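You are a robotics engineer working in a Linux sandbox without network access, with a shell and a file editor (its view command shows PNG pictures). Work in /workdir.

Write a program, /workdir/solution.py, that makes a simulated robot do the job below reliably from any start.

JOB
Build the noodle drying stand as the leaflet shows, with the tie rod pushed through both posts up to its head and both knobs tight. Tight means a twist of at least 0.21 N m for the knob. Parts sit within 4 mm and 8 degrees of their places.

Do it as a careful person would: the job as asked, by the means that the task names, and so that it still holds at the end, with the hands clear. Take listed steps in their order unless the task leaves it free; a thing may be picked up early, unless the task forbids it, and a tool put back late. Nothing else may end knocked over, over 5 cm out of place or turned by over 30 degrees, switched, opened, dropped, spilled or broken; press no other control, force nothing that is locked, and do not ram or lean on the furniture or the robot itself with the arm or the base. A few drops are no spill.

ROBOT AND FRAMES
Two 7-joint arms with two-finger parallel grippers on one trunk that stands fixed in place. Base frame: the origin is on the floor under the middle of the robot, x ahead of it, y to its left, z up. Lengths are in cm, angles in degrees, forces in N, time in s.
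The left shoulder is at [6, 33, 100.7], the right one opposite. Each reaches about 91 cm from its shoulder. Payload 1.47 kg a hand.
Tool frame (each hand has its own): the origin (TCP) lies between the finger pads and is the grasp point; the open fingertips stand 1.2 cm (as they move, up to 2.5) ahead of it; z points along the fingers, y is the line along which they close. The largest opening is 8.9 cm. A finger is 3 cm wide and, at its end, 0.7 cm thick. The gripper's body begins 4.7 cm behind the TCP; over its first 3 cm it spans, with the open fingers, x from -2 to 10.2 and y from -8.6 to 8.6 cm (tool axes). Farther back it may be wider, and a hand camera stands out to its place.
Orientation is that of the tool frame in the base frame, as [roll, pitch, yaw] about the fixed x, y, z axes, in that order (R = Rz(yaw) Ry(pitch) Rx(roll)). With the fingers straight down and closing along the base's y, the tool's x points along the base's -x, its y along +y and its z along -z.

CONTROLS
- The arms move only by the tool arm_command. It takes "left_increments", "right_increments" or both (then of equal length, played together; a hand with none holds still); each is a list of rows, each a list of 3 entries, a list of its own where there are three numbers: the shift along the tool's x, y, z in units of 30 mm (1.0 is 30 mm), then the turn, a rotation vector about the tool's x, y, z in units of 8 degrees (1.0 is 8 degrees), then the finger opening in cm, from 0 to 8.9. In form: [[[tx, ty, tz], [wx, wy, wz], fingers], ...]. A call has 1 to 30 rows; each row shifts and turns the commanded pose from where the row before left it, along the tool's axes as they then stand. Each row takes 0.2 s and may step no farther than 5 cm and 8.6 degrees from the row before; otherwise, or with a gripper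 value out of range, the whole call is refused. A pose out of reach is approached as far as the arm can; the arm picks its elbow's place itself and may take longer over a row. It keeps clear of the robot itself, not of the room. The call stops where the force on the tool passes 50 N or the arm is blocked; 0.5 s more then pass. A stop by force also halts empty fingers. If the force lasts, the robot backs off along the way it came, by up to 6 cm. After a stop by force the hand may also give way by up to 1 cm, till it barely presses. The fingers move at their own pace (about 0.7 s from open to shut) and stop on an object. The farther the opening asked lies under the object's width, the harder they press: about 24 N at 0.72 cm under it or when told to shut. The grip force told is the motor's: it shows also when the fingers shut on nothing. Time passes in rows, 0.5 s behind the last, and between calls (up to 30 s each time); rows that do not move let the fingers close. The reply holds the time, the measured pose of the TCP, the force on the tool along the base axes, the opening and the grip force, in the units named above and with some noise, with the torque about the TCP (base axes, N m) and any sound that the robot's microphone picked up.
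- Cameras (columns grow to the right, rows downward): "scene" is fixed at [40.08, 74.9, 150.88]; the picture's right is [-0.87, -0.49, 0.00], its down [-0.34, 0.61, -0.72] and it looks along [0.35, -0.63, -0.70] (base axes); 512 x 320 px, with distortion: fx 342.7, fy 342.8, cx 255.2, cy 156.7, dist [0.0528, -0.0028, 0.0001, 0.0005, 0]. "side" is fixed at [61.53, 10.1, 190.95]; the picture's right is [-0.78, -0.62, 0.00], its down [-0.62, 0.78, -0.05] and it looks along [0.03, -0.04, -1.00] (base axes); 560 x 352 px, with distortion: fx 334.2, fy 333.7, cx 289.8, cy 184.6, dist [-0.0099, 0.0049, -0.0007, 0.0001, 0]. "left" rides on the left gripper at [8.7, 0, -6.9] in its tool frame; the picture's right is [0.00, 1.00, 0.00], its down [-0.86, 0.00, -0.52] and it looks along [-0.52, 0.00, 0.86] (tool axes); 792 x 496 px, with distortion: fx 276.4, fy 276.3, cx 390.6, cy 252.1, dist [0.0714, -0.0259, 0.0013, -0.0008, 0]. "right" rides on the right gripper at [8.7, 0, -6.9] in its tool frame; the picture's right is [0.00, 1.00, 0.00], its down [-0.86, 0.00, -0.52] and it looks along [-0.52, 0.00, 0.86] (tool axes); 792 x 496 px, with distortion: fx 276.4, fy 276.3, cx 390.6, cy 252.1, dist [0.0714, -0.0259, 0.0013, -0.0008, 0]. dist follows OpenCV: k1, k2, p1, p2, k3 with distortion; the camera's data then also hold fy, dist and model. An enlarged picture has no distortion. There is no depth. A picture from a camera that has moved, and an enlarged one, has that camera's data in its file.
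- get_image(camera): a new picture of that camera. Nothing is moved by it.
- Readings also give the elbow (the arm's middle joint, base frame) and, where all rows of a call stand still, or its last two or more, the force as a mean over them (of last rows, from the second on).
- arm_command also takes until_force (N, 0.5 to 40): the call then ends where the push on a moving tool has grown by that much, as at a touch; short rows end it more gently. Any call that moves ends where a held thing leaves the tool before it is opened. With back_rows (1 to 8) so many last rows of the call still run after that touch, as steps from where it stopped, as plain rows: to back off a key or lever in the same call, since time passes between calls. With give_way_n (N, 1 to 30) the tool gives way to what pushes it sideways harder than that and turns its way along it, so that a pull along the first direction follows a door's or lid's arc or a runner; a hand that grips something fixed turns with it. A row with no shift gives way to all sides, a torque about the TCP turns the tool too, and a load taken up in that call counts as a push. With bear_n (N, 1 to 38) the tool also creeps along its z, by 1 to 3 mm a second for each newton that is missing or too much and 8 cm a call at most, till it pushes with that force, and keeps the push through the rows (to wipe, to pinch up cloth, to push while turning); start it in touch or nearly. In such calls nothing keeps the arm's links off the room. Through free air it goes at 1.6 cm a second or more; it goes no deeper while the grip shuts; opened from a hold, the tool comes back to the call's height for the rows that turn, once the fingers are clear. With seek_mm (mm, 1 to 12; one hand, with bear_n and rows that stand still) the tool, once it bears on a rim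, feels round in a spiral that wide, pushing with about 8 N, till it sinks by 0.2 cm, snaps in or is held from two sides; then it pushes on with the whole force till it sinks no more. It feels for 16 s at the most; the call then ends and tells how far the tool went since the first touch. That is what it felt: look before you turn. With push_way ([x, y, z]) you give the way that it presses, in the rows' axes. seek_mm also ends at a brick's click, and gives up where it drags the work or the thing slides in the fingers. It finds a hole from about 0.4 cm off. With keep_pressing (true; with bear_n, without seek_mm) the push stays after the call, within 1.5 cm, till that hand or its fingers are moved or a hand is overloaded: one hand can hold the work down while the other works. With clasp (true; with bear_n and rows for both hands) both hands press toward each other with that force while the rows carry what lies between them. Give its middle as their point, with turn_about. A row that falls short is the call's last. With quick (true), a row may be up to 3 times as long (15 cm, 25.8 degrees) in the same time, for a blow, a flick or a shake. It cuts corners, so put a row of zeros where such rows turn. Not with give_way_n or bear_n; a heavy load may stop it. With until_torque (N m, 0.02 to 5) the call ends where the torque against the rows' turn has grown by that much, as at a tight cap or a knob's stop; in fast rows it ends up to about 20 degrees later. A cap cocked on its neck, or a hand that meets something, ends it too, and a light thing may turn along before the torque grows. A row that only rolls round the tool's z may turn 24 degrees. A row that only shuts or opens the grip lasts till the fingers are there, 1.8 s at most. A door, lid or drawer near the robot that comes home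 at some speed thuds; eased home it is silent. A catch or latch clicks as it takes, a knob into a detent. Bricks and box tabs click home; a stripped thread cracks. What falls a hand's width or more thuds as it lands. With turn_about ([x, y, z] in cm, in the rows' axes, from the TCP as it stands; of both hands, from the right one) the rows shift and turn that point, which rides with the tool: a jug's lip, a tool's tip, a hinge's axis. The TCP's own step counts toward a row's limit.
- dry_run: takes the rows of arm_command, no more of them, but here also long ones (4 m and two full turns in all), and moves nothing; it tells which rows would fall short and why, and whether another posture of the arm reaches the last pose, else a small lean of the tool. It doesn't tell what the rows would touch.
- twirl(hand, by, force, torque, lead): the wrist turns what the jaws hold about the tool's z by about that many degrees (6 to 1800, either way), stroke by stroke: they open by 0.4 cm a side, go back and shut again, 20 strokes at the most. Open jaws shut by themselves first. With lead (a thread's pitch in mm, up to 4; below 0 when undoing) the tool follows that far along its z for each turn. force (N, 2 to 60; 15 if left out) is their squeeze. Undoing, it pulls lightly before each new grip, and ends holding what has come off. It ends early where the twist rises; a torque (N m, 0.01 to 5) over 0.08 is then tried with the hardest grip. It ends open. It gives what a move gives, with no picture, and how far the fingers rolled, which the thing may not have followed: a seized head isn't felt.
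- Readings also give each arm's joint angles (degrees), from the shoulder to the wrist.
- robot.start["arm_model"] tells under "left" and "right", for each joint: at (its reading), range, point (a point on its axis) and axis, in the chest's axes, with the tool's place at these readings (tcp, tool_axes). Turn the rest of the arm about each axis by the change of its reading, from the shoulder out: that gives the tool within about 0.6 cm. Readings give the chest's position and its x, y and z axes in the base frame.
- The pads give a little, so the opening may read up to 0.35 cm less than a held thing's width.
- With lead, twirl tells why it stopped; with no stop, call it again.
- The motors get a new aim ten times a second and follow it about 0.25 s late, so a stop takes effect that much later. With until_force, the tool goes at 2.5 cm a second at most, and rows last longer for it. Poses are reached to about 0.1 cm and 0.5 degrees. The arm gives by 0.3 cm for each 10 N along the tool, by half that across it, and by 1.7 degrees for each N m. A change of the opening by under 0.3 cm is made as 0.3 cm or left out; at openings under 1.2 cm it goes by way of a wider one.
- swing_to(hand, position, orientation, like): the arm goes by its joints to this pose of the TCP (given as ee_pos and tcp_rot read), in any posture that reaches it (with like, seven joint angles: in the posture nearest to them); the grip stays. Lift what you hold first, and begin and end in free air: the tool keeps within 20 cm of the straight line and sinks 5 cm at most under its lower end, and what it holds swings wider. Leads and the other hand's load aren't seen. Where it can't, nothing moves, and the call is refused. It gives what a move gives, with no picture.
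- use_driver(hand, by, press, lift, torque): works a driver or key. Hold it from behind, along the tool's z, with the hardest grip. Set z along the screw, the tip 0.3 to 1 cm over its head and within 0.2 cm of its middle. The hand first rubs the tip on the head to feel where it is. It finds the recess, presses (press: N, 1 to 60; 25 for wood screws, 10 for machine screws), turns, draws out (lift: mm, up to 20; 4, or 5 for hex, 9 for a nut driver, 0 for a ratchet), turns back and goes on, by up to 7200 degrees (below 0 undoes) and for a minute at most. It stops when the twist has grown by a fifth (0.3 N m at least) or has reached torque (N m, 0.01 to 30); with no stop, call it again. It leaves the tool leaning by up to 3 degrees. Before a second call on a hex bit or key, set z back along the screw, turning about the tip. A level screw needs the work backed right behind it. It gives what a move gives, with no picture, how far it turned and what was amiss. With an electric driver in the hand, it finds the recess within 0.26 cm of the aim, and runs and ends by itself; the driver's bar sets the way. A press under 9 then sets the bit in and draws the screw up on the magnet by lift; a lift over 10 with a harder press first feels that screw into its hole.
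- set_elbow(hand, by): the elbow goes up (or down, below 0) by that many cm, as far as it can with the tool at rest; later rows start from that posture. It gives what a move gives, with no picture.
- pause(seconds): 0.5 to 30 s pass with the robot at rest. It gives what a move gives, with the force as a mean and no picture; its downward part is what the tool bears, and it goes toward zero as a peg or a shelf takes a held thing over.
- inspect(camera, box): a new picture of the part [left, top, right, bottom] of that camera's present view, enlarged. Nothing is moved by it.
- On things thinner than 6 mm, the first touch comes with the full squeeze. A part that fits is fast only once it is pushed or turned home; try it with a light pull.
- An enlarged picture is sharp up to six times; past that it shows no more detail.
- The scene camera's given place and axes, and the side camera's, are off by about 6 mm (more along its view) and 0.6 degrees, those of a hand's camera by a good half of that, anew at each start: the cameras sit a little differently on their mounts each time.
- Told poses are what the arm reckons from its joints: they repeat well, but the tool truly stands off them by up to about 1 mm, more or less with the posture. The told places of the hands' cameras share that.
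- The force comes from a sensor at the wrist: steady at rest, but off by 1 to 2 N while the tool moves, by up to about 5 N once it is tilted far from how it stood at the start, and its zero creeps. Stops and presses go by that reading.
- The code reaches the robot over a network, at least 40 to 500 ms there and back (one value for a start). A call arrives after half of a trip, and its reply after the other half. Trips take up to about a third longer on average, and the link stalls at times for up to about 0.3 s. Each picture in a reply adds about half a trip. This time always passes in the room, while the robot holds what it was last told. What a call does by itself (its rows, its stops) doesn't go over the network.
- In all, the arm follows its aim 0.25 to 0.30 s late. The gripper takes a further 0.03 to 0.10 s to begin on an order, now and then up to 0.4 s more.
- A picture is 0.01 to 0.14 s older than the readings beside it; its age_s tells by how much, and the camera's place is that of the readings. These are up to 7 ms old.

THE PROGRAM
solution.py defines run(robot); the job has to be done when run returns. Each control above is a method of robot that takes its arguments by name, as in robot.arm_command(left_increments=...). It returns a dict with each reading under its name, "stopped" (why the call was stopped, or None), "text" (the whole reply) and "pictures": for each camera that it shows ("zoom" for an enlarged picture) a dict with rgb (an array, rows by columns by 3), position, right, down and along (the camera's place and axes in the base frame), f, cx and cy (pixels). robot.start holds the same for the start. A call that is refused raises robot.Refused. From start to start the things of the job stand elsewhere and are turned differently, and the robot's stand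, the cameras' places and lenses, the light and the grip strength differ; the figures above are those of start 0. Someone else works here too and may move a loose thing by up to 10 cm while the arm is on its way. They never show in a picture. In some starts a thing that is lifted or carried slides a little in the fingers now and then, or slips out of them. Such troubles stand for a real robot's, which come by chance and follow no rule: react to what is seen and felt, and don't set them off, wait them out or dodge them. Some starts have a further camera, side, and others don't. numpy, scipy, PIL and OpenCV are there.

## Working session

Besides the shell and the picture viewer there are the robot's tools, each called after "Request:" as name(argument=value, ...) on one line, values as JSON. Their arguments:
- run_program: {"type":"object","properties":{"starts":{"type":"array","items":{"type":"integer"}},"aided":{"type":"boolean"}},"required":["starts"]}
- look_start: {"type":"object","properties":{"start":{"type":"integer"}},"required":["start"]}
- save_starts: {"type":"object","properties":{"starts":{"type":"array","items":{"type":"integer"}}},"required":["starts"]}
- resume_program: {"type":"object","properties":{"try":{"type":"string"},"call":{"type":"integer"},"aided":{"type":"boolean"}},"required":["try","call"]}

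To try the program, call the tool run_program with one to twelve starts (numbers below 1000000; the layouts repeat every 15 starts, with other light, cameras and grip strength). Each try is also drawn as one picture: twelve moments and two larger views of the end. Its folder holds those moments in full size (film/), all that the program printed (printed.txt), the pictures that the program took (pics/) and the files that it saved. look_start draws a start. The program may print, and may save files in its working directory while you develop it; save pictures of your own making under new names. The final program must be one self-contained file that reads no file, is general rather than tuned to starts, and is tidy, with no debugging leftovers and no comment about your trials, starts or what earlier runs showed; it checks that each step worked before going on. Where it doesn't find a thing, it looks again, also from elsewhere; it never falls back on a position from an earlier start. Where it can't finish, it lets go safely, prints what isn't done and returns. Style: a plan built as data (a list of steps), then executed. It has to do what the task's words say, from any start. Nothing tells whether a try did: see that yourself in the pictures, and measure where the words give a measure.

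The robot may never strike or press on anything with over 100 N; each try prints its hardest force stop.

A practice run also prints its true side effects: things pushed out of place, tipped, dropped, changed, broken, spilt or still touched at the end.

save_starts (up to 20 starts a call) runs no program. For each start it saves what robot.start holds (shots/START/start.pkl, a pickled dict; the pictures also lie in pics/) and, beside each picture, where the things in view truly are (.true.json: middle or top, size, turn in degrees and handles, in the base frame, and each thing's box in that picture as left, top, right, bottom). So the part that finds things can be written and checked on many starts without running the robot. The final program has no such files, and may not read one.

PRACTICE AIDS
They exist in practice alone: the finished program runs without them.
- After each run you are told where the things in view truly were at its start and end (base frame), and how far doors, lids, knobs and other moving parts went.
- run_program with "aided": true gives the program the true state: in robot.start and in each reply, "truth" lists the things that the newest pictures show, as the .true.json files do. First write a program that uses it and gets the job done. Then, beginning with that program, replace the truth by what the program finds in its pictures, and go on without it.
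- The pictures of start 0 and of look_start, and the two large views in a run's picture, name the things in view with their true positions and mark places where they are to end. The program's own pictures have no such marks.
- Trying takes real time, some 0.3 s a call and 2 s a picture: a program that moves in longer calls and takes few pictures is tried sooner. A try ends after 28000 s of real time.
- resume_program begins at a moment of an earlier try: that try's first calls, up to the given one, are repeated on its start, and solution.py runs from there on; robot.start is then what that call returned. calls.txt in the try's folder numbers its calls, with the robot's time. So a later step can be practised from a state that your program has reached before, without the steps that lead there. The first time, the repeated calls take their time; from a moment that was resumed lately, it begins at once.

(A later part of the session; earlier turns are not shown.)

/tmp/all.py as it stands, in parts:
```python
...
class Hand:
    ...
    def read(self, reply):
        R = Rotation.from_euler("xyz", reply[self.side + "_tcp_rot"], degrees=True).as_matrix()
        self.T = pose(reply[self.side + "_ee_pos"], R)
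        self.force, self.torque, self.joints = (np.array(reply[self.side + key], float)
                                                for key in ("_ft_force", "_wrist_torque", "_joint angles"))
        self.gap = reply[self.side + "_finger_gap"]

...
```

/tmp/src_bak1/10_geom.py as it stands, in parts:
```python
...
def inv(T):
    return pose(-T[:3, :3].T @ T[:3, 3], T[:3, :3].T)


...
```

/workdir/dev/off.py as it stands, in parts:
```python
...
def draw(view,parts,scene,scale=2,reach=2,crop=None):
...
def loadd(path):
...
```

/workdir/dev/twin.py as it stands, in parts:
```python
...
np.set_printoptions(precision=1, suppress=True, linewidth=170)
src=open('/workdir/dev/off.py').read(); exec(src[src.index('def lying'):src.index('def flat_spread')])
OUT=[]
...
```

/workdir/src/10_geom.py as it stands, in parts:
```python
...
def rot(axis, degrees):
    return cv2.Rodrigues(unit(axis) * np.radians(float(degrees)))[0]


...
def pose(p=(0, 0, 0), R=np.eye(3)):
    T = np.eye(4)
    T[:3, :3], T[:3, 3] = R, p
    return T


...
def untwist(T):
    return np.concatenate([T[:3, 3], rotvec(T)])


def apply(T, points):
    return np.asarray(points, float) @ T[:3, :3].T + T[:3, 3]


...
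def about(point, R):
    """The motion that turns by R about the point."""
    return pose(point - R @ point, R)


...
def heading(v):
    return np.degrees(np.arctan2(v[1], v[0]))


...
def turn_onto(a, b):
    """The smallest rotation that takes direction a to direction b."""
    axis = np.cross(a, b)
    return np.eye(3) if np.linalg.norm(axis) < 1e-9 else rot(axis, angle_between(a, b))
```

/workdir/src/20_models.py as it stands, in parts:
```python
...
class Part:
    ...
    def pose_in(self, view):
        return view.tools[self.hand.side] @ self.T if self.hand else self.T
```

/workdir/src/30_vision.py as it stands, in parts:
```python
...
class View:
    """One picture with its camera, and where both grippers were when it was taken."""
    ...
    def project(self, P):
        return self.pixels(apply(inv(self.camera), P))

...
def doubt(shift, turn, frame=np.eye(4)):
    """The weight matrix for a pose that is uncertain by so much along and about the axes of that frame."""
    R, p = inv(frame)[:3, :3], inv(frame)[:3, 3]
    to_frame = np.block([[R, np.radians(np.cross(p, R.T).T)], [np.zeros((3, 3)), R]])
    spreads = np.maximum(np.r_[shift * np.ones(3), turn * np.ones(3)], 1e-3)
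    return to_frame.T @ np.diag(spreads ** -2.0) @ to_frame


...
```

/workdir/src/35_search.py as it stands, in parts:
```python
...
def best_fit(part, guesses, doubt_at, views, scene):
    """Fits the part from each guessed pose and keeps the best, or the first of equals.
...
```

View /tmp/a.png

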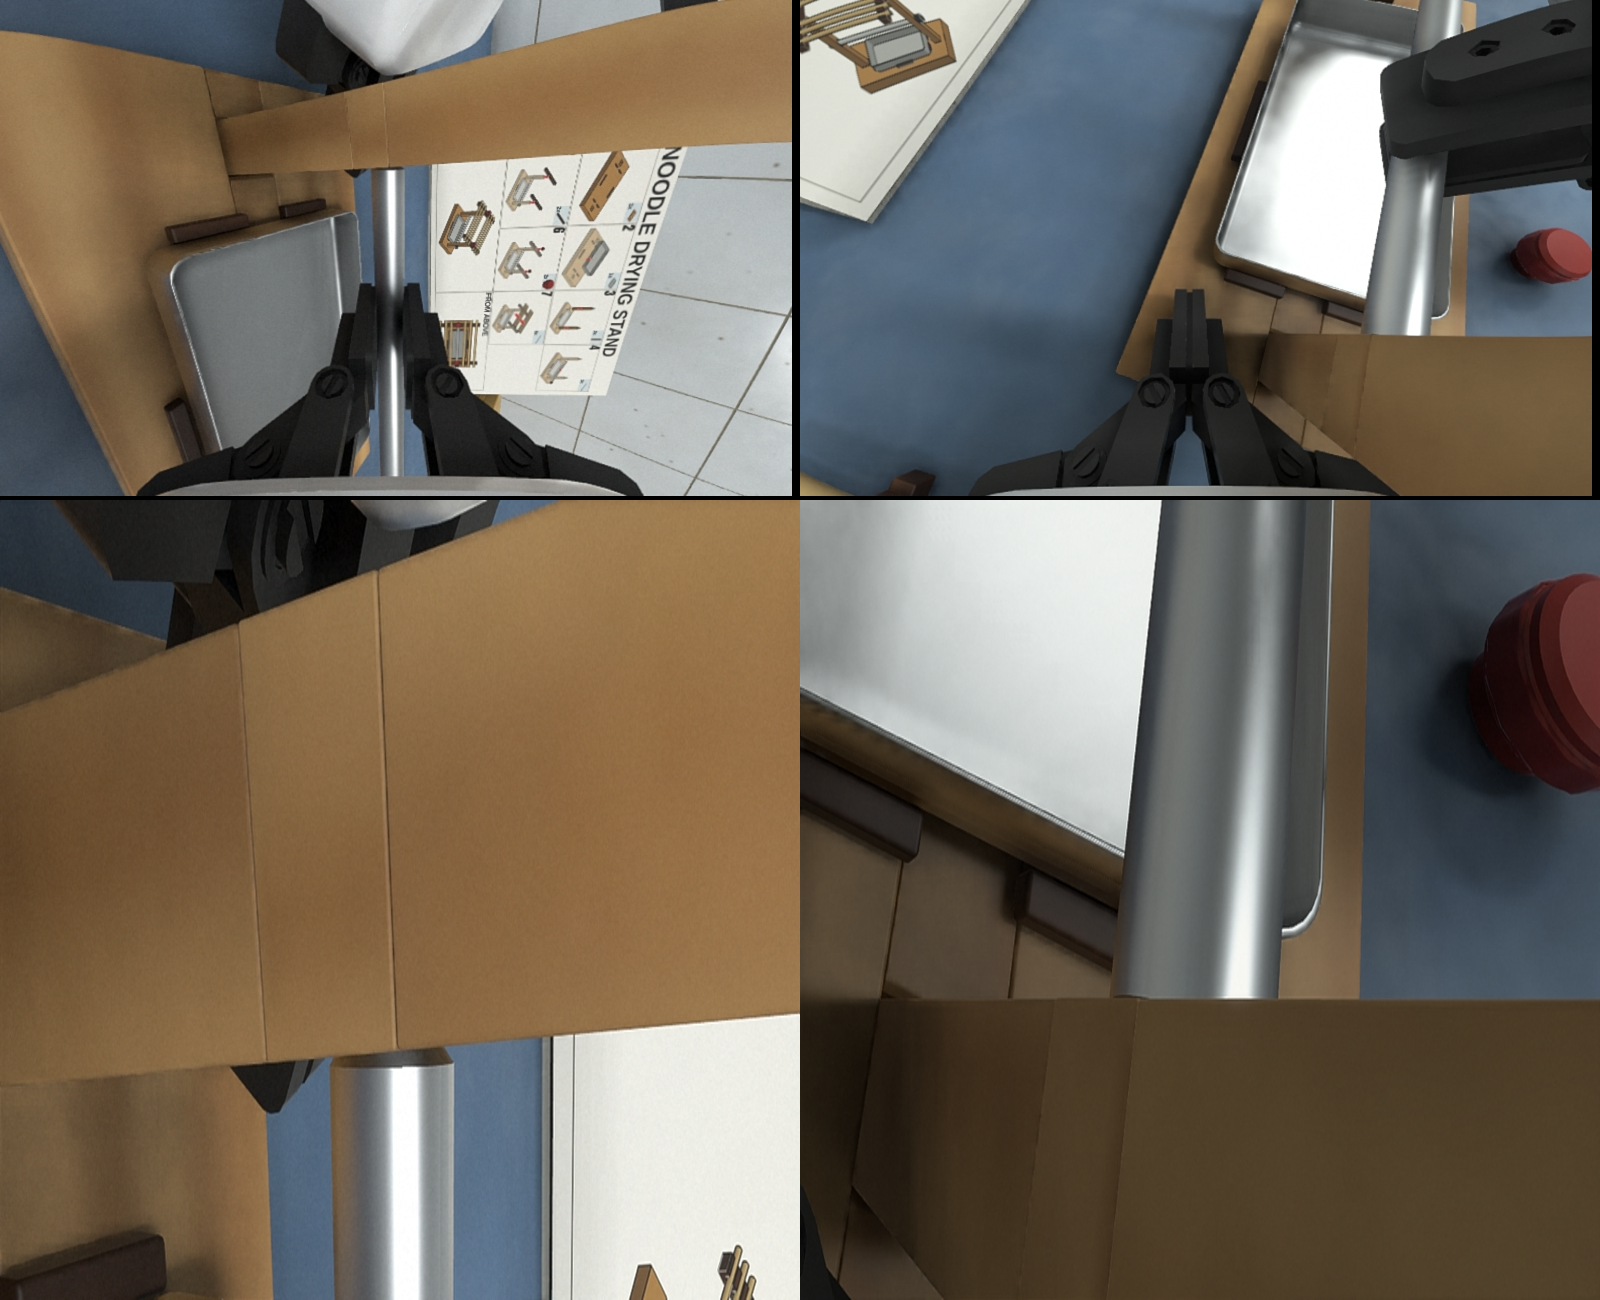

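```bash
cd /workdir && ls runs/040_start141/pics | tail -12; cat src/30_vision.py; for r in $(ls -d runs/03[4-9]_start*); do awk '/===== tie rod through the right/{f=1} /===== tie rod through the left/{f=0} f&&/bound at/{printf "'${r##runs/}' %s\n", $0}' $r/log.txt; done
```

```text
185_right.json
185_right.png
186_left.json
186_left.png
187_zoom.json
187_zoom.png
188_zoom.json
188_zoom.png

# ---------------------------------------------------------------- pictures

WOOD_WARMTH, TABLE_WARMTH = 0.65, -0.4      # log(red / blue); metal has none


class Mount:
    """How a hand camera truly sits, relative to its told pose, and its colour cast."""

    def __init__(self):
        self.T, self.margin, self.cast = np.eye(4), 0.6, 0.0


class View:
    """One picture with its camera, and where both grippers were when it was taken."""

    def __init__(self, picture, mount, tools, gaps):
        self.rgb = np.asarray(picture["rgb"], np.float32)
        axes = Rotation.from_matrix(np.c_[picture["right"], picture["down"], picture["along"]])
        self.told, self.mount = pose(picture["position"], axes.as_matrix()), mount
        self.T = np.eye(4)
        self.focal = np.array([picture["f"], picture.get("fy", picture["f"])])
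        self.centre = np.array([picture["cx"], picture["cy"]])
        self.dist = list(picture.get("dist", [0] * 5))
        self.tools, self.grippers = tools, {side: gripper(round(gap, 1)) for side, gap in gaps.items()}
        self.size = np.array(self.rgb.shape[1::-1])
        grey = self.rgb.mean(2, keepdims=True)
        self.contrast = {shiny: cv2.GaussianBlur(light * grey + hue * (self.rgb - grey), (0, 0), 0.6)
                         for shiny, light, hue in ((False, 1.0, 1.5), (True, 0.3, 2.5))}
        smooth = cv2.GaussianBlur(self.rgb, (0, 0), 0.8) + 4
        self.warmth, self.brightness = np.log(smooth[..., 0] / smooth[..., 2]), np.log(smooth.mean(2))

    @property
    def camera(self):
        return self.told @ self.mount.T @ self.T

    def pixels(self, C):
        """Pixels of points given in the camera's frame; far outside the picture if not in view."""
        depth = np.maximum(C[..., 2], 1e-3)
        x, y = (C[..., 0] / depth).clip(-9, 9), (C[..., 1] / depth).clip(-9, 9)
        k1, k2, p1, p2, k3 = self.dist
        r2 = x * x + y * y
        gain = 1 + r2 * (k1 + r2 * (k2 + r2 * k3))
        uv = np.stack([x * gain + 2 * p1 * x * y + p2 * (r2 + 2 * x * x),
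                       y * gain + 2 * p2 * x * y + p1 * (r2 + 2 * y * y)], -1) * self.focal + self.centre
        return np.where((r2 < 2.4)[..., None], uv, -1e3)

    def project(self, P):
        return self.pixels(apply(inv(self.camera), P))

    def grain(self, P):
        """The least offset in pixels that means something at these points: one pixel, or more from close up."""
        return np.maximum(0.06 * self.focal[0] / np.maximum(apply(inv(self.camera), P)[..., 2], 2), 1)

    def shows(self, P, others=(), margin=-0.03):
        """Which points lie in the picture, hidden neither by a gripper nor by one of the other parts."""
        uv, eye = self.project(P), self.camera[:3, 3]
        seen = ((uv > 4) & (uv < self.size - 5)).all(1)
        solids = [(self.tools[side], shape, self.mount.margin) for side, shape in self.grippers.items()]
        solids += [(part.pose_in(self), part.shape, margin) for part in others]
        for T, shape, grow in solids:
            if seen.any():
                seen[seen] = ~shape.hides(apply(inv(T), eye), apply(inv(T), P[seen]), grow)
        return seen

    def sample(self, image, uv):
        uv = uv.astype(np.float32)
        return cv2.remap(image, uv[..., 0], uv[..., 1], cv2.INTER_CUBIC, borderMode=cv2.BORDER_REPLICATE)


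class Edges:
    """The visible edge points of a part in a view, each matched to a colour step in the picture."""

    def __init__(self, view, part, scene, reach):
        self.view, self.part = view, part
        T = part.pose_in(view)
        P, tangent, outward = part.shape.outline(apply(inv(T), view.camera[:3, 3]))
        others, world = [other for other in scene if other is not part], apply(T, P)
        sight = view.camera[:3, 3] - world
        seen = view.shows(world, others + [part])
        # An edge right beside the outline of something in front could be mistaken for that outline.
        seen[seen] = view.shows((world + 2 * sight / np.linalg.norm(sight, axis=1)[:, None])[seen], others, 0.25)
        P, tangent, outward = P[seen], tangent[seen], outward[seen]
        uv = view.project(apply(T, P))
        along = (view.project(apply(T, P + 0.01 * tangent)) - uv) / 0.01
        length = np.linalg.norm(along, axis=1)
        long_enough = length * part.shape.spacing > 0.6
        self.P, uv, outward = P[long_enough], uv[long_enough], outward[long_enough]
        grain = view.grain(apply(T, self.P))[:, None]
        along = along[long_enough] / length[long_enough, None] * grain
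        across = along[:, ::-1] * [1, -1]
        self.normal = across / grain ** 2
        self.weight = np.minimum(length[long_enough] * part.shape.spacing / 3, 1)
        self.target, self.found = uv, np.zeros(len(uv), bool)
        if len(uv):
            side = np.sign(((view.project(apply(T, self.P + 0.01 * outward)) - uv) * self.normal).sum(1).round(6))
            self._match(uv, along, across, side, reach)

    def _match(self, uv, along, across, side, reach):
        steps = np.arange(-reach - 1.5, reach + 1.6, 0.5)
        line = uv[:, None] + steps[:, None] * across[:, None]
        image = self.view.contrast[self.part.shape.shiny]
        profile = sum(self.view.sample(image, line + k * along[:, None]) for k in (-1, 0, 1)) / 3
        slope = np.linalg.norm(profile[:, 2:] - profile[:, :-2], axis=2)
        before, here, after = slope[:, :-2], slope[:, 1:-1], slope[:, 2:]
        offsets = steps[2:-2]
        merit = np.where((here >= before) & (here > after), here, 0) * np.exp(-(offsets / reach) ** 2)
        inside = self.view.sample(self.view.warmth, line[:, 2:-2] - 2 * (side[:, None] * across)[:, None])
        inside -= self.view.mount.cast
        merit *= (side[:, None] == 0) | ((inside > TABLE_WARMTH / 2)
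                                         & ((inside < WOOD_WARMTH / 2) | (not self.part.shape.shiny)))
        rows, best = np.arange(len(uv)), merit.argmax(1)
        a, b, c = before[rows, best], here[rows, best], after[rows, best]
        offset = offsets[best] + 0.25 * (a - c) / np.minimum(a - 2 * b + c, -1e-6)
        self.found = (merit[rows, best] > 0) & (b > 4)
        self.target = uv + np.where(self.found, offset, 0)[:, None] * across
        self.weight = self.weight * self.found * np.minimum(b / 15, 1)

    def linearise(self):
        """Each point's distance from its match in grains, and how that changes with the part's
        and with the camera's twist."""
        T = inv(self.view.camera) @ self.part.pose_in(self.view)
        C = apply(T, self.P)
        uv = self.view.pixels(C)
        g = np.stack([((self.view.pixels(C + 1e-4 * e) - uv) * self.normal).sum(1) / 1e-4 for e in (X, Y, Z)], 1)
        g, per_degree = g.clip(-1e3, 1e3), np.pi / 180
        by_part = np.c_[g @ T[:3, :3], np.cross(self.P, g @ T[:3, :3]) * per_degree]
        by_part[:, 5] *= len(self.part.shape.low) > 0       # a round part shows no roll
        return ((uv - self.target) * self.normal).sum(1), by_part, -np.c_[g, np.cross(C, g) * per_degree]

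    def hits(self):
        return self.found & (np.abs(self.linearise()[0]) < 1.0)


def doubt(shift, turn, frame=np.eye(4)):
    """The weight matrix for a pose that is uncertain by so much along and about the axes of that frame."""
    R, p = inv(frame)[:3, :3], inv(frame)[:3, 3]
    to_frame = np.block([[R, np.radians(np.cross(p, R.T).T)], [np.zeros((3, 3)), R]])
    spreads = np.maximum(np.r_[shift * np.ones(3), turn * np.ones(3)], 1e-3)
    return to_frame.T @ np.diag(spreads ** -2.0) @ to_frame


def fit(pairs, unknowns, scene, reaches=(6, 4, 2.5, 2)):
    """Adjusts the unknowns until the parts' edges lie on those in the pictures.

    pairs are (view, part). unknowns maps a part, mount or view to the doubt about its pose.
    Returns the share of edge points that match, and their number.
    """
    slot = {thing: slice(6 * i, 6 * i + 6) for i, thing in enumerate(unknowns)}
    first = {thing: thing.T.copy() for thing in unknowns}
    prior = block_diag(*unknowns.values())
    for reach in reaches:
        matched = [Edges(view, part, scene, reach) for view, part in pairs]
        for cutoff in (1.5 * reach, reach, 0.7 * reach, 0.7 * reach):
            H, b = prior.copy(), -prior @ np.concatenate([untwist(inv(first[thing]) @ thing.T) for thing in unknowns])
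            for edges in matched:
                r, by_part, by_camera = edges.linearise()
                J = np.zeros((len(r), len(b)))
                for thing, block in ((edges.part, by_part), (edges.view, by_camera), (edges.view.mount, by_camera)):
                    if thing in slot:
                        J[:, slot[thing]] = block
                w = edges.weight * np.maximum(1 - (r / cutoff) ** 2, 0) ** 2
                H += J.T @ (J * w[:, None])
                b -= J.T @ (r * w)
            step = np.linalg.solve(H, b)
            for thing in unknowns:
                thing.T = thing.T @ twist(step[slot[thing]])
    hits = np.concatenate([edges.hits() for edges in matched])
    return hits.sum() / max(len(hits), 1), int(hits.sum())


def end_shift(rod, views, scene, reach):
    """How far along its axis a rod lies off its pose. Its ends are where the shaft's even shading first breaks."""
    radius, *ends = rod.shape.cylinders[0]
    step, others = 0.04, [part for part in scene if part is not rod]
    shifts = np.arange(-reach - 1, reach + 1, step)
    evidence = -0.24 * np.abs(shifts) / max(reach, 2) - 99.0 * (np.abs(shifts) > reach)
    for view, (end, outward) in itertools.product(views, zip(ends, (-1, 1))):
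        T = rod.pose_in(view)
        eye = apply(inv(T), view.camera[:3, 3])
        if rod.shape.contains(np.array([[radius + 0.1, 0, end + outward]]))[0] and (eye[2] - end) * outward > 0:
            continue        # a head hides this end
        t = np.arctan2(eye[1], eye[0]) + np.radians([-50, -25, 0, 25, 50])
        P = apply(T, radius * np.c_[np.cos(t), np.sin(t), 0 * t] + (end + shifts)[:, None, None] * Z)
        seen = view.shows(P.reshape(-1, 3), others, 0.3).reshape(P.shape[:2]).sum(1) > 3
        if seen.sum() < 20:
            continue
        uv = view.project(P)
        density = np.median(np.linalg.norm(np.diff(uv, axis=0), axis=2)[seen[1:]] / view.grain(P)[1:][seen[1:]])
        grain = int(np.clip(round(1 / density), 1, 10))
        colour = view.sample(view.contrast[False], uv)
        jump = np.median(np.linalg.norm(np.roll(colour, grain, 0) - np.roll(colour, -grain, 0), axis=2), axis=1)
        jump = np.log((jump + 15) / (2 * np.median(jump[seen]) + 15)).clip(0) * binary_erosion(seen, None, 2 * grain)
        inner = np.maximum.accumulate(np.r_[np.zeros(3 * grain), jump[::outward]])[:len(jump)][::outward]
        evidence += (jump - inner) * min(1, 4 / grain)
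    return shifts[evidence.argmax()] if evidence.max() > 0.12 else 0.0


def spots_seen(part, views, scene):
    """Whether the pictures show the part's dark spots where its pose has them: from -1 for no to 1 for yes."""
    votes, weights = 0.0, 0.5
    for view in views if part.shape.spots else ():
        T, others = part.pose_in(view), [other for other in scene if other is not part]
        dark, normal, light, contrast = part.shape.spots
        sight = apply(inv(T), view.camera[:3, 3]) - dark
        facing = (sight * normal).sum(1) / np.linalg.norm(sight, axis=1)
        dark, light = apply(T, dark), apply(T, light)
        weight = (facing - 0.3).clip(0) * view.shows(dark, others) * view.shows(light, others)
        here, beside = view.sample(view.brightness, view.project(np.array([dark, light])))
        votes += weight @ ((beside - here) / contrast - 1).clip(-1, 1)
        weights += weight.sum()
    return votes / weights


def likeliest(part, motions, views, scene, most=4):
    """Of the poses to which the motions take a part, those in which its outline best divides its colour from others."""
    guesses = np.array(list(motions)) @ part.T
    scores = np.zeros(len(guesses))
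    for view in views:
        T, warmth = part.pose_in(view), view.warmth - view.mount.cast
        likeness = (2 - np.abs(warmth) / 0.14 if part.shape.shiny else warmth / 0.2 - 1).clip(0, 1).astype(np.float32)
        P, _, outward = part.shape.outline(apply(inv(T), view.camera[:3, 3]))
        rim = outward.any(1) & view.shows(apply(T, P), [other for other in scene if other is not part])
        frames = T @ inv(part.T) @ guesses
        for side in (-1, 1) if rim.any() else ():
            points = (P + 0.3 * side * outward)[rim][::2] @ frames[:, :3, :3].swapaxes(1, 2) + frames[:, None, :3, 3]
            scores -= side * view.sample(likeness, view.project(points)).sum(1)
    return list(guesses[np.argsort(-scores)[:most]])
034_start103 * bound at 15.00
035_start111 * bound at 4.94 0
035_start111 * bound at 4.89 0
035_start111 * bound at 4.97 -0.30
035_start111 * bound at 4.97 0.30
035_start111 * bound at 5.02 -0.60
035_start111 * bound at 5.05 0.60
035_start111 * bound at 5.06 -0.90
035_start111 * bound at 5.16 0.90
035_start111 * bound at 5.19 0
035_start111 * bound at 0.63 0
035_start111 * bound at 0.55 0
035_start111 * bound at 0.61 -0.30
035_start111 * bound at 0.70 0.30
035_start111 * bound at 0.80 -0.60
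035_start111 * bound at 0.89 0.60
038_start118 * bound at 14.13 (0.5, 0)
038_start118 * bound at 14.43 (0.5, 0)
038_start118 * bound at 14.41 (0.5, 0)
038_start118 * bound at 14.49 (np.float64(0.0), np.float64(-0.0))
```

```bash
cd /workdir && cat > /tmp/t3.py <<'E'
import sys; sys.path.insert(0,'/workdir/dev')
from off import *
np.set_printoptions(precision=2,suppress=True,linewidth=200)
V0,S,tie,tr=loadd('runs/039_start141/dbg_147_tierod.pkl')
def load(path,v0):
    c=json.load(open(path+'.json')); c['rgb']=np.array(Image.open(path+'.png').convert('RGB'))
    v=View(c,v0.mount,{},v0.gaps); return v
V=[load('runs/040_start141/pics/185_right',V0[0]),load('runs/040_start141/pics/186_left',V0[1])]
tools={s:V[i].told@inv(V0[i].told)@V0[0].tools[s] for i,s in enumerate(('right','left'))}
for v in V: v.tools=tools
board=S[0]; posts=[p for p in S if p.name=='post']; lp=max(posts,key=lambda p:p.T[1,3]); rp=min(posts,key=lambda p:p.T[1,3])
def rep(V,tag):
    T=tie.pose_in(V[0]); B=inv(board.T)
    print(tag,'tip on board',apply(B@T,TIE_LONG*Z),'at right post',apply(B@T,4.5*Z),'hole',apply(B@lp.T,[0,-np.sign(lp.T[1,1])*POST_HALF,HOLE_Z]), 'tcp',apply(B,V[0].tools['right'][:3,3]))
rep(V0,'147')
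print('views',[untwist(v.T) for v in V0])
print(fit([(v,board) for v in V],{board:doubt([.3,.3,.05],[0,0,.5]),V[1]:doubt(.1,.12)},S,(4,2.5,2)))
rep(V,'151 dead reckoned')
lp.T=about(lp.T[:3,3]+0.9*Y,rot(X,-3))@lp.T
print(fit([(v,lp) for v in V],{lp:doubt([.08,.08,.1],[2,2,1])},S,(8,6,4,2.5,2)))
print(fit([(v,tie) for v in V],{tie:doubt(.4,2,pose(22*Z))},S,(8,6,4,2.5,2)))
rep(V,'151 fitted')
Image.fromarray(np.hstack([draw(v,[tie,lp,board],S) for v in V])).resize((2000,626)).save('/tmp/a.png')
E
python3 /tmp/t3.py
```

```text
Traceback (most recent call last):
  File "/tmp/t3.py", line 8, in <module>
    V=[load('runs/040_start141/pics/185_right',V0[0]),load('runs/040_start141/pics/186_left',V0[1])]
       ~~~~^^^^^^^^^^^^^^^^^^^^^^^^^^^^^^^^^^^^^^^^^^
  File "/tmp/t3.py", line 7, in load
    v=View(c,v0.mount,{},v0.gaps); return v
                         ^^^^^^^
AttributeError: 'View' object has no attribute 'gaps'
```

View /tmp/a.png

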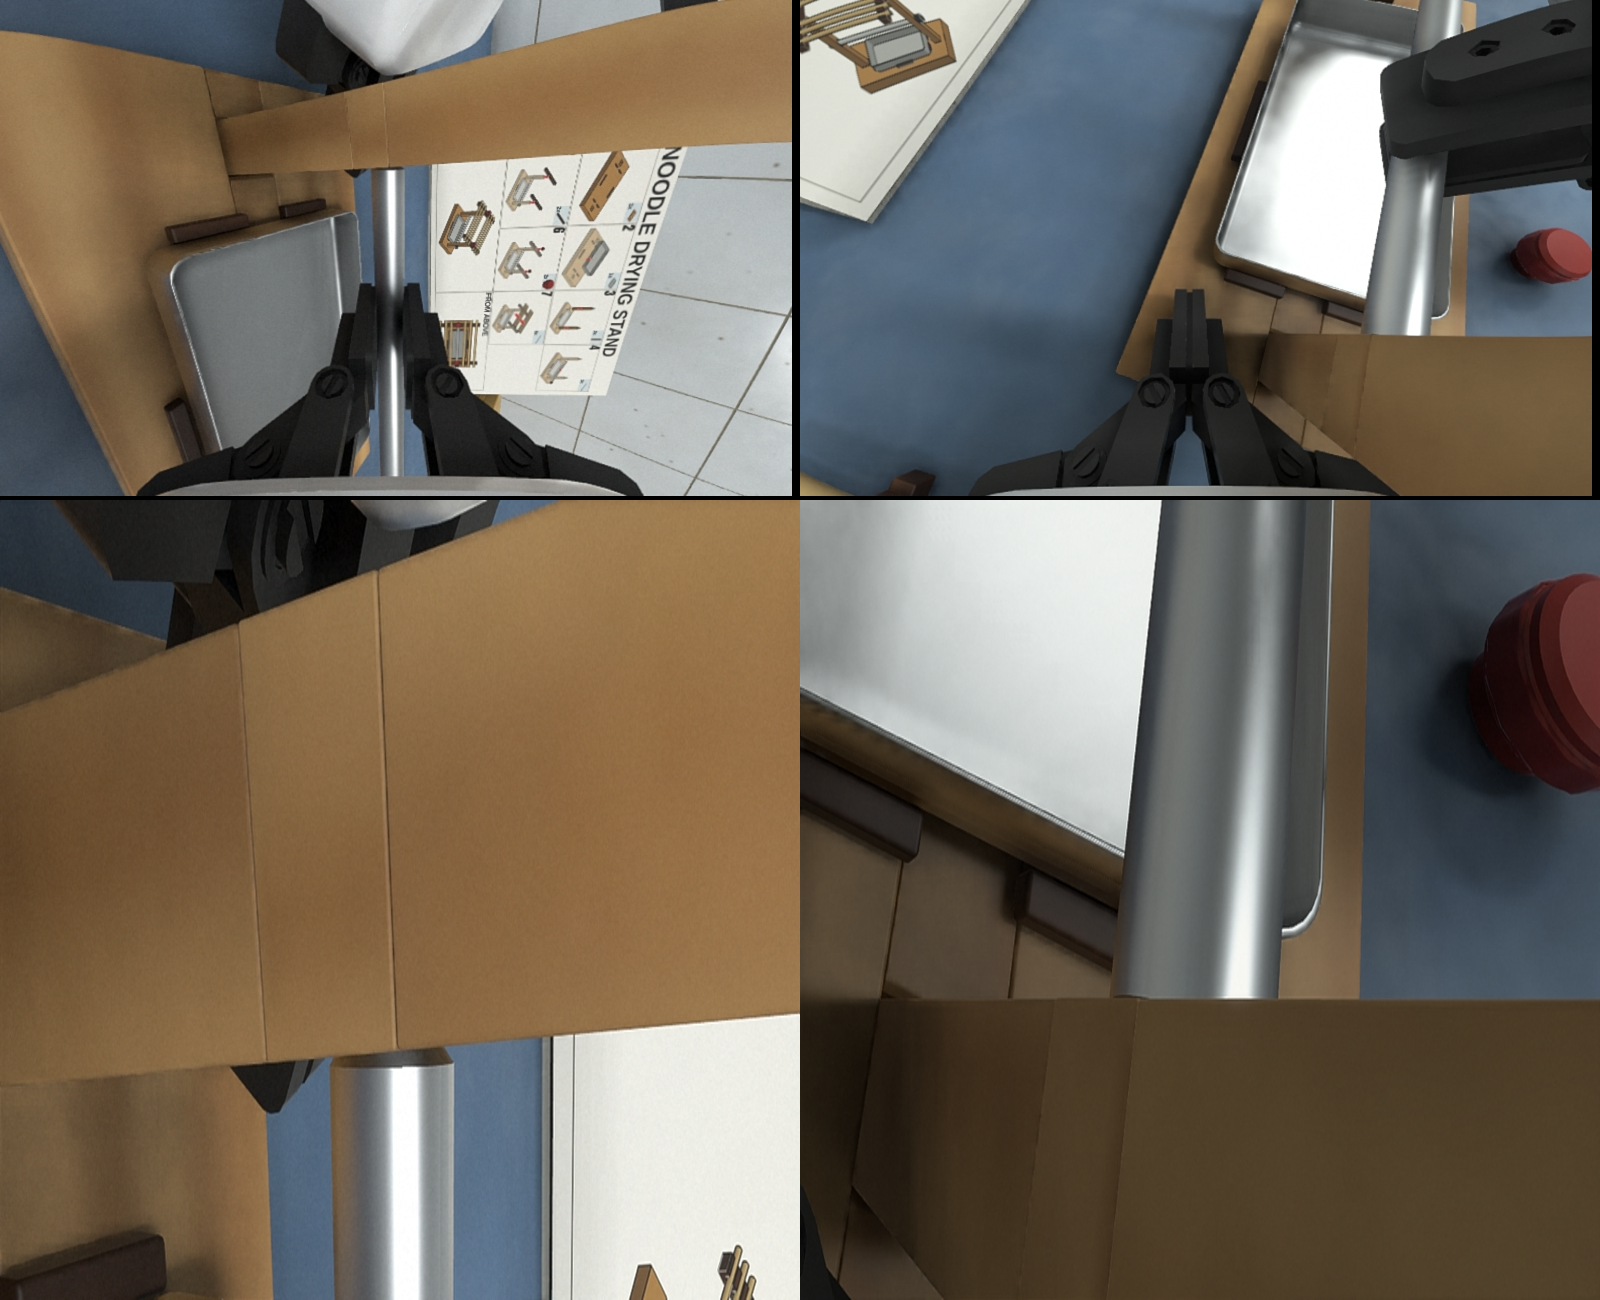

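```bash
cd /workdir && sed -i "s/v=View(c,v0.mount,{},v0.gaps); return v/v=View(c,v0.mount,{},{'left':0,'right':1.2}); return v/" /tmp/t3.py && python3 /tmp/t3.py
```

```text
147 tip on board [-0.08 10.64  7.41] at right post [  0.39 -14.     7.92] hole [ 0.03 11.94  7.47] tcp [-1.31  3.77  8.31]
views [array([0., 0., 0., 0., 0., 0.]), array([ 0.04, -0.17,  0.11,  0.04,  0.02,  0.05])]
(np.float64(0.9828326180257511), 229)
151 dead reckoned tip on board [ 0.29 12.54  7.47] at right post [  0.18 -12.1    7.8 ] hole [ 0.02 11.92  7.47] tcp [-1.1   5.69  8.33]
(np.float64(0.9528795811518325), 182)
(np.float64(0.8695652173913043), 80)
151 fitted tip on board [ 0.33 12.54  7.49] at right post [ -0.15 -12.11   7.56] hole [ 0.13 12.41  7.57] tcp [-1.1   5.69  8.33]
```

```bash
cd /workdir && cat >> /tmp/t3.py <<'E'
c=json.load(open('runs/040_start141/pics/187_zoom.json')); c['rgb']=np.array(Image.open('runs/040_start141/pics/187_zoom.png').convert('RGB'))
z=View(c,V0[0].mount,tools,{'left':0,'right':1.2})
sx,sy=np.sign(lp.T[0,0]),np.sign(lp.T[1,1])
P=apply(lp.T,[[-sx*POST_HALF,-sy*POST_HALF,HOLE_Z+d] for d in (-HOLE,HOLE)]+[[-sx*POST_HALF,sy*POST_HALF,HOLE_Z+d] for d in (-HOLE,HOLE)])
print(z.project(P)*[800/792,800/498]+[0,500])
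print('seen  (265,1060) (397,1047) (240,624) (377,570)')
E
python3 /tmp/t3.py | tail -5; cat src/35_search.py | sed -n 1,151p
```

```text
[[ 259.41 1059.08]
 [ 386.67 1047.13]
 [ 227.51  620.44]
 [ 363.56  568.2 ]]
seen  (265,1060) (397,1047) (240,624) (377,570)

# ---------------------------------------------------------------- finding parts

AREA, CELL = np.array([[53.0, -66.0], [96.0, 66.0]]), 0.25


class Kind:
    """A kind of part: its colour, and the box (length, width, height) that it about fills.

    spine is that box's pose in the part's frame. lies are the rolls about the box's length, each with a turn on
    the table, after which the part looks different. lift is how high it lies over the table, in its holder.
    """

    def __init__(self, name, shape, colour, size, spine, lies=((0, 0),), lift=0.0):
        self.name, self.shape, self.colour, self.spine = name, shape, colour, spine
        self.length, self.width, self.height = size
        self.lies, self.lift = list(lies), lift

    def breadth(self, roll):
        return self.height if roll % 180 == 90 else self.width

    def rests(self, lift):
        """The poses in which the part can lie along x, that high over the origin; the plain one first."""
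        return [pose((lift + self.breadth(roll + 90) / 2) * Z, rot(Z, turn) @ rot(X, roll)) @ inv(self.spine)
                for roll, turn in self.lies]

    def twins(self, T):
        """The poses in which the part fills about the same box as at T."""
        return [T @ self.spine @ pose(R=rot(Z, turn) @ rot(X, roll)) @ inv(self.spine) for roll, turn in self.lies]


ALONG_Y, ALONG_Z = rot(Z, -90), rot(Y, -90)
KINDS = {kind.name: kind for kind in (
    Kind("board", BOARD, "wood", (32, 15, BOARD_THICK), pose(-BOARD_THICK / 2 * Z, ALONG_Y)),
    Kind("pan", PAN, "metal", (2 * PAN_Y, 2 * PAN_X, PAN_HIGH), pose(PAN_HIGH / 2 * Z, ALONG_Y)),
    Kind("post", POST, "wood", (19.6, 2 * POST_HALF, 2 * POST_HALF), pose(9.8 * Z, ALONG_Z),
         itertools.product((0, 90), (0, 180))),
    Kind("tie rod", TIE, "metal", (TIE_LONG, 2 * TIE_RADIUS, 2 * TIE_RADIUS), pose(TIE_LONG / 2 * Z, ALONG_Z),
         [(0, 0), (0, 180)], lift=1.2),
    Kind("bar", BAR, "dark", (BAR_LONG, 2 * BAR_HALF, BAR_HIGH), pose(BAR_HIGH / 2 * Z),
         [(roll, 0) for roll in range(0, 360, 90)]),
    Kind("knob", KNOB, "red", (2 * KNOB_RADIUS, 2 * KNOB_RADIUS, KNOB_HIGH), pose(KNOB_HIGH / 2 * Z),
         [(0, 0), (180, 0)] + [(90, turn) for turn in range(0, 360, 45)]),
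    Kind("rod", ROD, "wood", (ROD_LONG, 2 * ROD_RADIUS, 2 * ROD_RADIUS), pose(R=ALONG_Z), lift=1.2))}


def resting_doubt(part):
    """The doubt about a loose part's pose. In a holder its slope is a little open; askew, its height too."""
    lift, tilt = (0.8, 4) if part.askew else (0.05, 0.2 if KINDS[part.name].lift else 0)
    return lambda T: doubt([1, 1, lift], [tilt, tilt, 3], pose(KINDS[part.name].spine[:3, 3], T[:3, :3].T))


def colour_map(views, colour, table, height, known):
    """How far each cell, that high over the table, has the colour; and which are seen apart from the known parts."""
    cells = np.stack(np.meshgrid(*(np.arange(a, b, CELL) for a, b in AREA.T), [table + height], indexing="ij"), -1)
    cells = cells[:, :, 0]
    total, weight = np.zeros(cells.shape[:2]), np.zeros(cells.shape[:2])
    for view in views:
        sight = view.camera[:3, 3] - cells
        behind = (cells - sight * height / sight[..., 2:])[::2, ::2] + [CELL / 2, CELL / 2, 0]
        seen = view.shows(behind.reshape(-1, 3), known, 0.2).reshape(behind.shape[:2])
        seen = np.kron(seen, np.ones((2, 2), bool))
        if seen.sum() < 100:
            continue
        c = np.log(view.sample(view.rgb, view.project(cells)).clip(0) + 4)
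        c = np.stack([c[..., 0] - c[..., 2], c[..., 0] - c[..., 1], c.mean(2)], -1)
        bluest = c[seen][c[seen][:, 0] < np.percentile(c[seen][:, 0], 40)]
        warm, red, bright = np.moveaxis(c - np.median(bluest, axis=0), -1, 0)
        margins = {"wood": (warm - 0.6, bright + 0.2, 0.72 - red), "dark": (warm - 0.45, -0.05 - bright, 0.85 - red),
                   "red": (red - 0.72,), "metal": (warm - 0.2, 0.65 - warm, bright + 0.2), "bare": (0.25 - warm,)}
        steep = seen * (sight[..., 2] / np.linalg.norm(sight, axis=2)) ** 12
        total += steep * (0.5 + 5 * np.min(margins[colour], axis=0)).clip(0, 1)
        weight += steep
    return (total / np.maximum(weight, 1e-12)).astype(np.float32), weight > 0


def patches(kind, views, table, known, most):
    """The best patches that have the kind's colour and outline: how well they do, and their poses on the table."""
    shade, seen = colour_map(views, kind.colour, table, kind.lift + 0.8 * kind.height, known)
    n = int((np.hypot(kind.length, kind.width) / 2 + 2) / CELL)
    u, v = np.mgrid[-n:n + 1, -n:n + 1] * CELL
    yaws, scores = np.arange(-90, 90, 2 if kind.length > 5 else 90), []
    for c, s in zip(np.cos(np.radians(yaws)), np.sin(np.radians(yaws))):
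        end, side = np.abs(u * c + v * s) - kind.length / 2, np.abs(v * c - u * s) - kind.width / 2
        inside, flanks, ends = (end < 0) & (side < 0), (end < 0) & (side > 0.3) & (side < 1.3), \
            (side < 0) & (end > 0.3) & (end < 1.8)
        kernel = inside / inside.sum() - 0.8 * flanks / flanks.sum() - 0.2 * ends / ends.sum()
        scores.append(cv2.filter2D(np.where(seen, shade, 0.25).astype(np.float32), -1, kernel.astype(np.float32),
                                   borderType=cv2.BORDER_CONSTANT))
    best, yaw = np.max(scores, axis=0), yaws[np.argmax(scores, axis=0)]
    x, y = np.indices(best.shape) * CELL + AREA[0][:, None, None]
    found = []
    while len(found) < most and best.max() > 0.4:
        at = np.unravel_index(best.argmax(), best.shape)
        T = pose([x[at], y[at], table], rot(Z, yaw[at]))
        found.append((best[at], T))
        u, v = ((x - x[at]) * T[0, k] + (y - y[at]) * T[1, k] for k in (0, 1))
        best[(np.abs(u) < kind.length * 0.8) & (np.abs(v) < kind.width / 2 + 1)] = 0
    return found


def best_fit(part, guesses, doubt_at, views, scene):
    """Fits the part from each guessed pose and keeps the best, or the first of equals.
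    Returns the share and number of matches."""
    results = []
    for guess in guesses:
        part.T = guess
        share, count = fit([(view, part) for view in views], {part: doubt_at(guess)}, scene)
        if part.shape.rod:
            reach = min(6 * np.sqrt(inv(doubt_at(guess))[2, 2]), 3)
            part.T = part.T @ pose(end_shift(part, views, scene, reach) * Z)
        merit = share * count / (count + 20) + 0.2 * spots_seen(part, views, scene) + 0.02 * (not results)
        results.append((merit, share, count, part.T))
    _, share, count, part.T = max(results, key=lambda result: result[0])
    return share, count


def slides(part, reach):
    """Small motions of a loose part; up to that far along its length, which its long edges do not show."""
    spine = part.T @ KINDS[part.name].spine
    return nudges(pose(spine[:3, 3], rot(Z, heading(spine[:3, 0]))), (0 if part.shape.rod else reach, 0.8, 0), 3 * Z)


def identify(kind, patch, views, scene):
    """The part that best explains a patch, and the share of its edges that match. It may lie askew on other things."""
    flat, askew = (Part(kind.name, kind.shape, patch @ kind.rests(1.2)[0]) for _ in range(2))
    flat.askew = False
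    share, count = best_fit(flat, [patch @ rest for rest in kind.rests(kind.lift)], resting_doubt(flat), views, scene)
    results = [(share * (count > 40), flat)]
    if results[0][0] < 0.8:
        guesses = likeliest(askew, nudges(askew.T @ kind.spine, (0, 1.2, 2), (0, 9, 3)), views, scene, 3)
        twins = [twin for guess in guesses for twin in kind.twins(guess)]
        share, count = best_fit(askew, twins, resting_doubt(askew), views, scene)
        if apply(askew.T, kind.shape.points)[:, 2].min() > patch[2, 3] - 0.5:
            results.append((share * (count > 40) - 0.08, askew))
    return max(results, key=lambda result: result[0])


def find(kind, views, table, scene, most):
    """Up to that many parts of the kind that are not in the scene yet, the surest first."""
    candidates, found = [], []
    for likeness, patch in patches(kind, views, table, scene, most + 2):
        share, part = identify(kind, patch, views, scene)
        note("found", part, likeness, share, part.askew, untwist(part.T @ kind.spine))
        if share > 0.5 and share + likeness > 1.2:
            candidates.append((share + likeness, part))
    for _, part in sorted(candidates, key=lambda candidate: -candidate[0]):
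        if not any(touch(part.shape, part.T, other.shape, other.T, -0.35) for other in scene + found):
            found.append(part)
    return found[:most]
```

```bash
cd /workdir && sed -n 1,110p src/10_geom.py | grep -n "def nudges" -A14; cat > /tmp/t4.py <<'E'
import sys; sys.path.insert(0,'/workdir/dev')
from off import *
import re,time
np.set_printoptions(precision=2,suppress=True,linewidth=200)
HOLE_HEIGHT=HOLE_Z-SOCKET_DEPTH
files=[]
for r in sorted(glob.glob('runs/03[89]_start*')):
    L=open(r+'/log.txt').read().split('\n'); n=0
    for i,l in enumerate(L):
        m=re.match(r'\s*#(\d+)',l)
        if m: n=int(m[1])
        if l.startswith('* tie ['): files.append(f'{r}/dbg_{n+2:03d}_tierod.pkl')
for f in files:
    if not os.path.exists(f): print('missing',f); continue
    V,S,tie,tr=loadd(f); board=S[0]
    t=[t for t in tr if t['name']=='tie rod']
    if not t: continue
    t=t[0]; c=np.array(t['centre']); yaw,tilt=t['yaw'],t['tilt']
    def err(T):
        d=T[:3,2]; return np.r_[apply(T,13.6*Z)-c, heading(d)-90-yaw, 90+np.degrees(np.arcsin(d[2]))-tilt]
    old=err(tie.T)
    pivot=apply(board.T,[0,-SOCKET_Y,HOLE_HEIGHT]); way=board.T[:3,1]
    z=apply(inv(tie.T),pivot)[2]
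    level=pose(pivot-z*way,turn_onto(tie.T[:3,2],way)@tie.T[:3,:3])
    t0=time.time()
    G=[about(pivot,rot(Z,slew)@rot(np.cross(Z,way),dip))@level for dip in (0,-7,7.5) for slew in (0,-2.5,2.5,-5,5)]
    res=[]
    for g in G:
        s,n=best_fit(tie,[g],lambda T: doubt([0.3,0.1,0.2],3,pose(apply(inv(T),pivot),T[:3,:3].T)),V,S); res.append((s*n/(n+20),s,n,err(tie.T)))
    res.sort(key=lambda r:-r[0])
    print(f[5:-11],tilt,'old',old,'new %.2f %d'%res[0][1:3],res[0][3],'next wrong',[ '%.2f %d'%r[1:3] for r in res if np.abs(r[3][3:]).max()>2][:1],'%.1fs'%(time.time()-t0))
E
python3 /tmp/t4.py
```

```text
90:def nudges(frame, shifts=(0, 0, 0), turns=(0, 0, 0), step=0.4):
91-    """The motions on a grid that reaches so far along and about the frame's axes."""
92-    ticks = [np.linspace(-reach, reach, 2 * round(reach / size) + 1)
93-             for reaches, size in ((shifts, step), (turns, 3.75 * step)) for reach in reaches]
94-    back = inv(frame)
95-    return (frame @ twist(d) @ back for d in itertools.product(*ticks))
96-
97-
98-def heading(v):
99-    return np.degrees(np.arctan2(v[1], v[0]))
100-
101-
102-def angle_between(a, b):
103-    return np.degrees(np.arccos(np.clip(unit(a) @ unit(b), -1, 1)))
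104-
038_start115/dbg_232 97 old [-0.01  0.06  0.06  1.93  0.24] new 0.82 138 [-0.08  0.03  0.08  1.1  -0.18] next wrong ['0.57 84'] 0.6s
038_start115/dbg_249 90 old [-0.09  0.15  0.08 -0.05 -0.18] new 0.95 247 [-0.08  0.15  0.08  0.   -0.14] next wrong ['0.45 74'] 0.8s
038_start116/dbg_162 97 old [0.14 0.07 0.01 3.22 0.43] new 0.81 146 [-0.05  0.07  0.1   2.72  0.19] next wrong ['0.81 146'] 0.6s
038_start116/dbg_180 90 old [ 0.13  0.25 -0.01 -0.71  0.09] new 0.97 265 [ 0.13  0.26 -0.01 -0.65  0.13] next wrong ['0.42 115'] 0.8s
038_start117/dbg_163 97 old [0.04 0.31 0.05 2.81 0.07] new 0.82 144 [-0.07  0.32  0.11  3.09  0.22] next wrong ['0.82 144'] 0.6s
038_start117/dbg_181 90 old [-0.02  0.21  0.03  0.09 -0.14] new 0.95 250 [-0.02  0.21  0.02  0.11 -0.11] next wrong ['0.38 99'] 0.8s
038_start118/dbg_146 97 old [ 0.01  1.41  0.18  1.28 -0.09] new 0.81 135 [-0.22  1.38  0.29  1.19 -0.11] next wrong ['0.55 81'] 0.6s
038_start118/dbg_167 90 old [-0.01  0.24  0.02  0.32 -0.14] new 0.93 220 [-0.01  0.24  0.02  0.3  -0.14] next wrong ['0.43 92'] 0.7s
038_start119/dbg_136 97 old [0.26 0.09 0.02 3.49 0.85] new 0.70 121 [ 0.31  0.15 -0.05  3.51  1.15] next wrong ['0.70 121'] 0.6s
038_start119/dbg_157 90 old [-0.03  0.16  0.02  0.15  0.06] new 0.87 216 [-0.04  0.16  0.02  0.1   0.08] next wrong ['0.45 106'] 0.7s
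038_start125/dbg_142 98 old [-0.16  0.35 -0.02  2.04 -0.25] new 0.82 135 [-0.36  0.02  0.04  1.01 -0.74] next wrong ['0.56 79'] 0.6s
038_start125/dbg_163 90 old [-0.19  1.05 -0.09 -0.45 -0.19] new 0.93 242 [-0.19  1.09 -0.09 -0.48 -0.22] next wrong ['0.32 87'] 0.7s
038_start126/dbg_169 97 old [-0.14  0.03 -0.05  1.13  0.27] new 0.80 121 [-0.39  0.04  0.07  0.74  0.1 ] next wrong ['0.56 74'] 0.6s
038_start126/dbg_187 90 old [-0.05  0.12 -0.13  0.25 -0.1 ] new 0.99 228 [-0.08  0.1  -0.12  0.06 -0.19] next wrong ['0.35 88'] 0.7s
038_start128/dbg_137 97 old [-0.05 -0.    0.04  0.91  0.13] new 0.76 122 [-0.05  0.02  0.04  1.64  0.49] next wrong ['0.47 65'] 0.6s
038_start128/dbg_154 90 old [-0.01  0.08 -0.03  0.29 -0.  ] new 0.92 208 [-0.04  0.08 -0.01  0.13 -0.09] next wrong ['0.60 77'] 0.7s
039_start120/dbg_137 97 old [-0.15  0.01  0.13  0.21 -0.48] new 0.76 135 [-0.27  0.04  0.19  0.69 -0.25] next wrong ['0.52 79'] 0.6s
039_start120/dbg_154 90 old [ 0.02  0.18  0.05 -0.12 -0.03] new 0.92 232 [ 0.    0.18  0.06 -0.21 -0.09] next wrong ['0.42 101'] 0.7s
039_start121/dbg_168 97 old [ 0.18  0.35 -0.07  4.59  1.18] new 0.71 105 [-0.17  0.27  0.13  2.76  0.15] next wrong ['0.71 105'] 0.6s
039_start121/dbg_186 90 old [ 0.    1.15  0.02  0.05 -0.16] new 0.78 184 [-0.05  1.15  0.06 -0.27 -0.36] next wrong ['0.45 98'] 0.7s
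039_start122/dbg_137 97 old [ 0.07  0.06  0.02  2.7  -0.14] new 0.76 125 [0.   0.09 0.06 3.74 0.36] next wrong ['0.76 125'] 0.6s
039_start122/dbg_154 90 old [-0.02  0.06  0.01  0.16 -0.13] new 0.98 244 [-0.01  0.06  0.01  0.19 -0.11] next wrong ['0.39 77'] 0.8s
039_start123/dbg_137 97 old [-0.07  0.13 -0.02  3.07  0.1 ] new 0.79 132 [-0.21  0.15  0.05  3.48  0.31] next wrong ['0.79 132'] 0.6s
039_start123/dbg_154 90 old [-0.17  1.45 -0.05  0.05  0.01] new 0.88 229 [-0.17  1.45 -0.05  0.05  0.01] next wrong ['0.45 90'] 0.8s
039_start124/dbg_139 97 old [-0.05  0.27  0.05  1.05 -0.36] new 0.84 147 [-0.29  0.25  0.16  0.84 -0.45] next wrong ['0.81 123'] 0.6s
039_start124/dbg_160 90 old [ 0.03  0.37 -0.02 -0.34  0.1 ] new 0.95 230 [ 0.03  0.37 -0.02 -0.38  0.08] next wrong ['0.46 101'] 0.7s
039_start127/dbg_149 97 old [-0.14  0.26  0.01  1.21  0.24] new 0.85 152 [-0.41  0.22  0.13  0.19 -0.24] next wrong ['0.59 89'] 0.6s
039_start127/dbg_170 90 old [-0.05  1.38 -0.09 -0.13 -0.14] new 0.91 248 [-0.07  1.38 -0.08 -0.29 -0.23] next wrong ['0.40 108'] 0.8s
039_start129/dbg_167 97 old [-0.09  0.31  0.04  2.28 -0.3 ] new 0.84 131 [-0.14  0.35  0.07  2.8  -0.05] next wrong ['0.84 131'] 0.6s
039_start129/dbg_185 90 old [-0.13  0.17  0.04 -0.6  -0.05] new 0.96 233 [-0.14  0.17  0.04 -0.63 -0.06] next wrong ['0.71 91'] 0.7s
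039_start130/dbg_139 97 old [0.02 0.26 0.03 1.27 0.12] new 0.84 139 [-0.16  0.25  0.11  0.26 -0.35] next wrong ['0.60 86'] 0.6s
039_start130/dbg_160 90 old [ 0.02  1.21 -0.01  0.04 -0.14] new 0.90 232 [ 0.02  1.21 -0.01  0.06 -0.13] next wrong ['0.36 104'] 0.8s
039_start131/dbg_167 97 old [ 0.11  0.11 -0.04  4.21  0.61] new 0.78 141 [-0.17  0.12  0.1   2.87 -0.03] next wrong ['0.78 141'] 0.6s
039_start131/dbg_185 90 old [-0.    0.12  0.02 -0.43 -0.12] new 0.99 257 [-0.    0.12  0.01 -0.42 -0.1 ] next wrong ['0.32 88'] 0.8s
039_start132/dbg_137 97 old [-0.11  0.16  0.05  3.12 -0.2 ] new 0.81 112 [-0.31  0.14  0.14  2.83 -0.33] next wrong ['0.81 112'] 0.6s
039_start132/dbg_155 90 old [ 0.01  0.24  0.02  0.16 -0.05] new 0.79 180 [ 0.01  0.24  0.02  0.12 -0.05] next wrong ['0.46 94'] 0.7s
039_start140/dbg_137 97 old [-0.05  0.06  0.07  1.86 -0.1 ] new 0.89 131 [-0.25  0.05  0.17  1.57 -0.23] next wrong ['0.59 76'] 0.6s
039_start140/dbg_155 90 old [ 0.1  -0.   -0.05 -0.22 -0.28] new 0.96 228 [ 0.09  0.   -0.05 -0.31 -0.29] next wrong ['0.45 108'] 0.7s
039_start141/dbg_138 97 old [-0.02  0.32  0.14  3.15  0.  ] new 0.77 120 [-0.15  0.32  0.2   3.06 -0.03] next wrong ['0.77 120'] 0.6s
039_start141/dbg_199 82 old [-0.93 -0.71  0.83  3.8   4.73] new 0.78 209 [-0.17 -0.86 -0.22 -2.1   0.19] next wrong ['0.78 209'] 0.8s
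039_start141/dbg_231 82 old [-0.98 -0.15  0.71  4.51  4.16] new 0.71 209 [-0.08 -0.29 -0.26 -1.97  0.17] next wrong ['0.68 197'] 0.7s
039_start141/dbg_263 82 old [-0.98 -0.16  0.66  4.58  4.02] new 0.71 205 [-0.07 -0.31 -0.27 -1.96  0.15] next wrong ['0.59 168'] 0.8s
039_start141/dbg_295 82 old [-0.44 -0.24  0.36  2.39  2.77] new 0.69 201 [-0.07 -0.34 -0.27 -1.99  0.13] next wrong ['0.60 172'] 0.7s
039_start141/dbg_329 82 old [-1.23 -2.76  0.96  6.79  4.09] new 0.93 233 [-0.32 -2.9   0.46 -1.39 -0.37] next wrong ['0.43 106'] 0.7s
```

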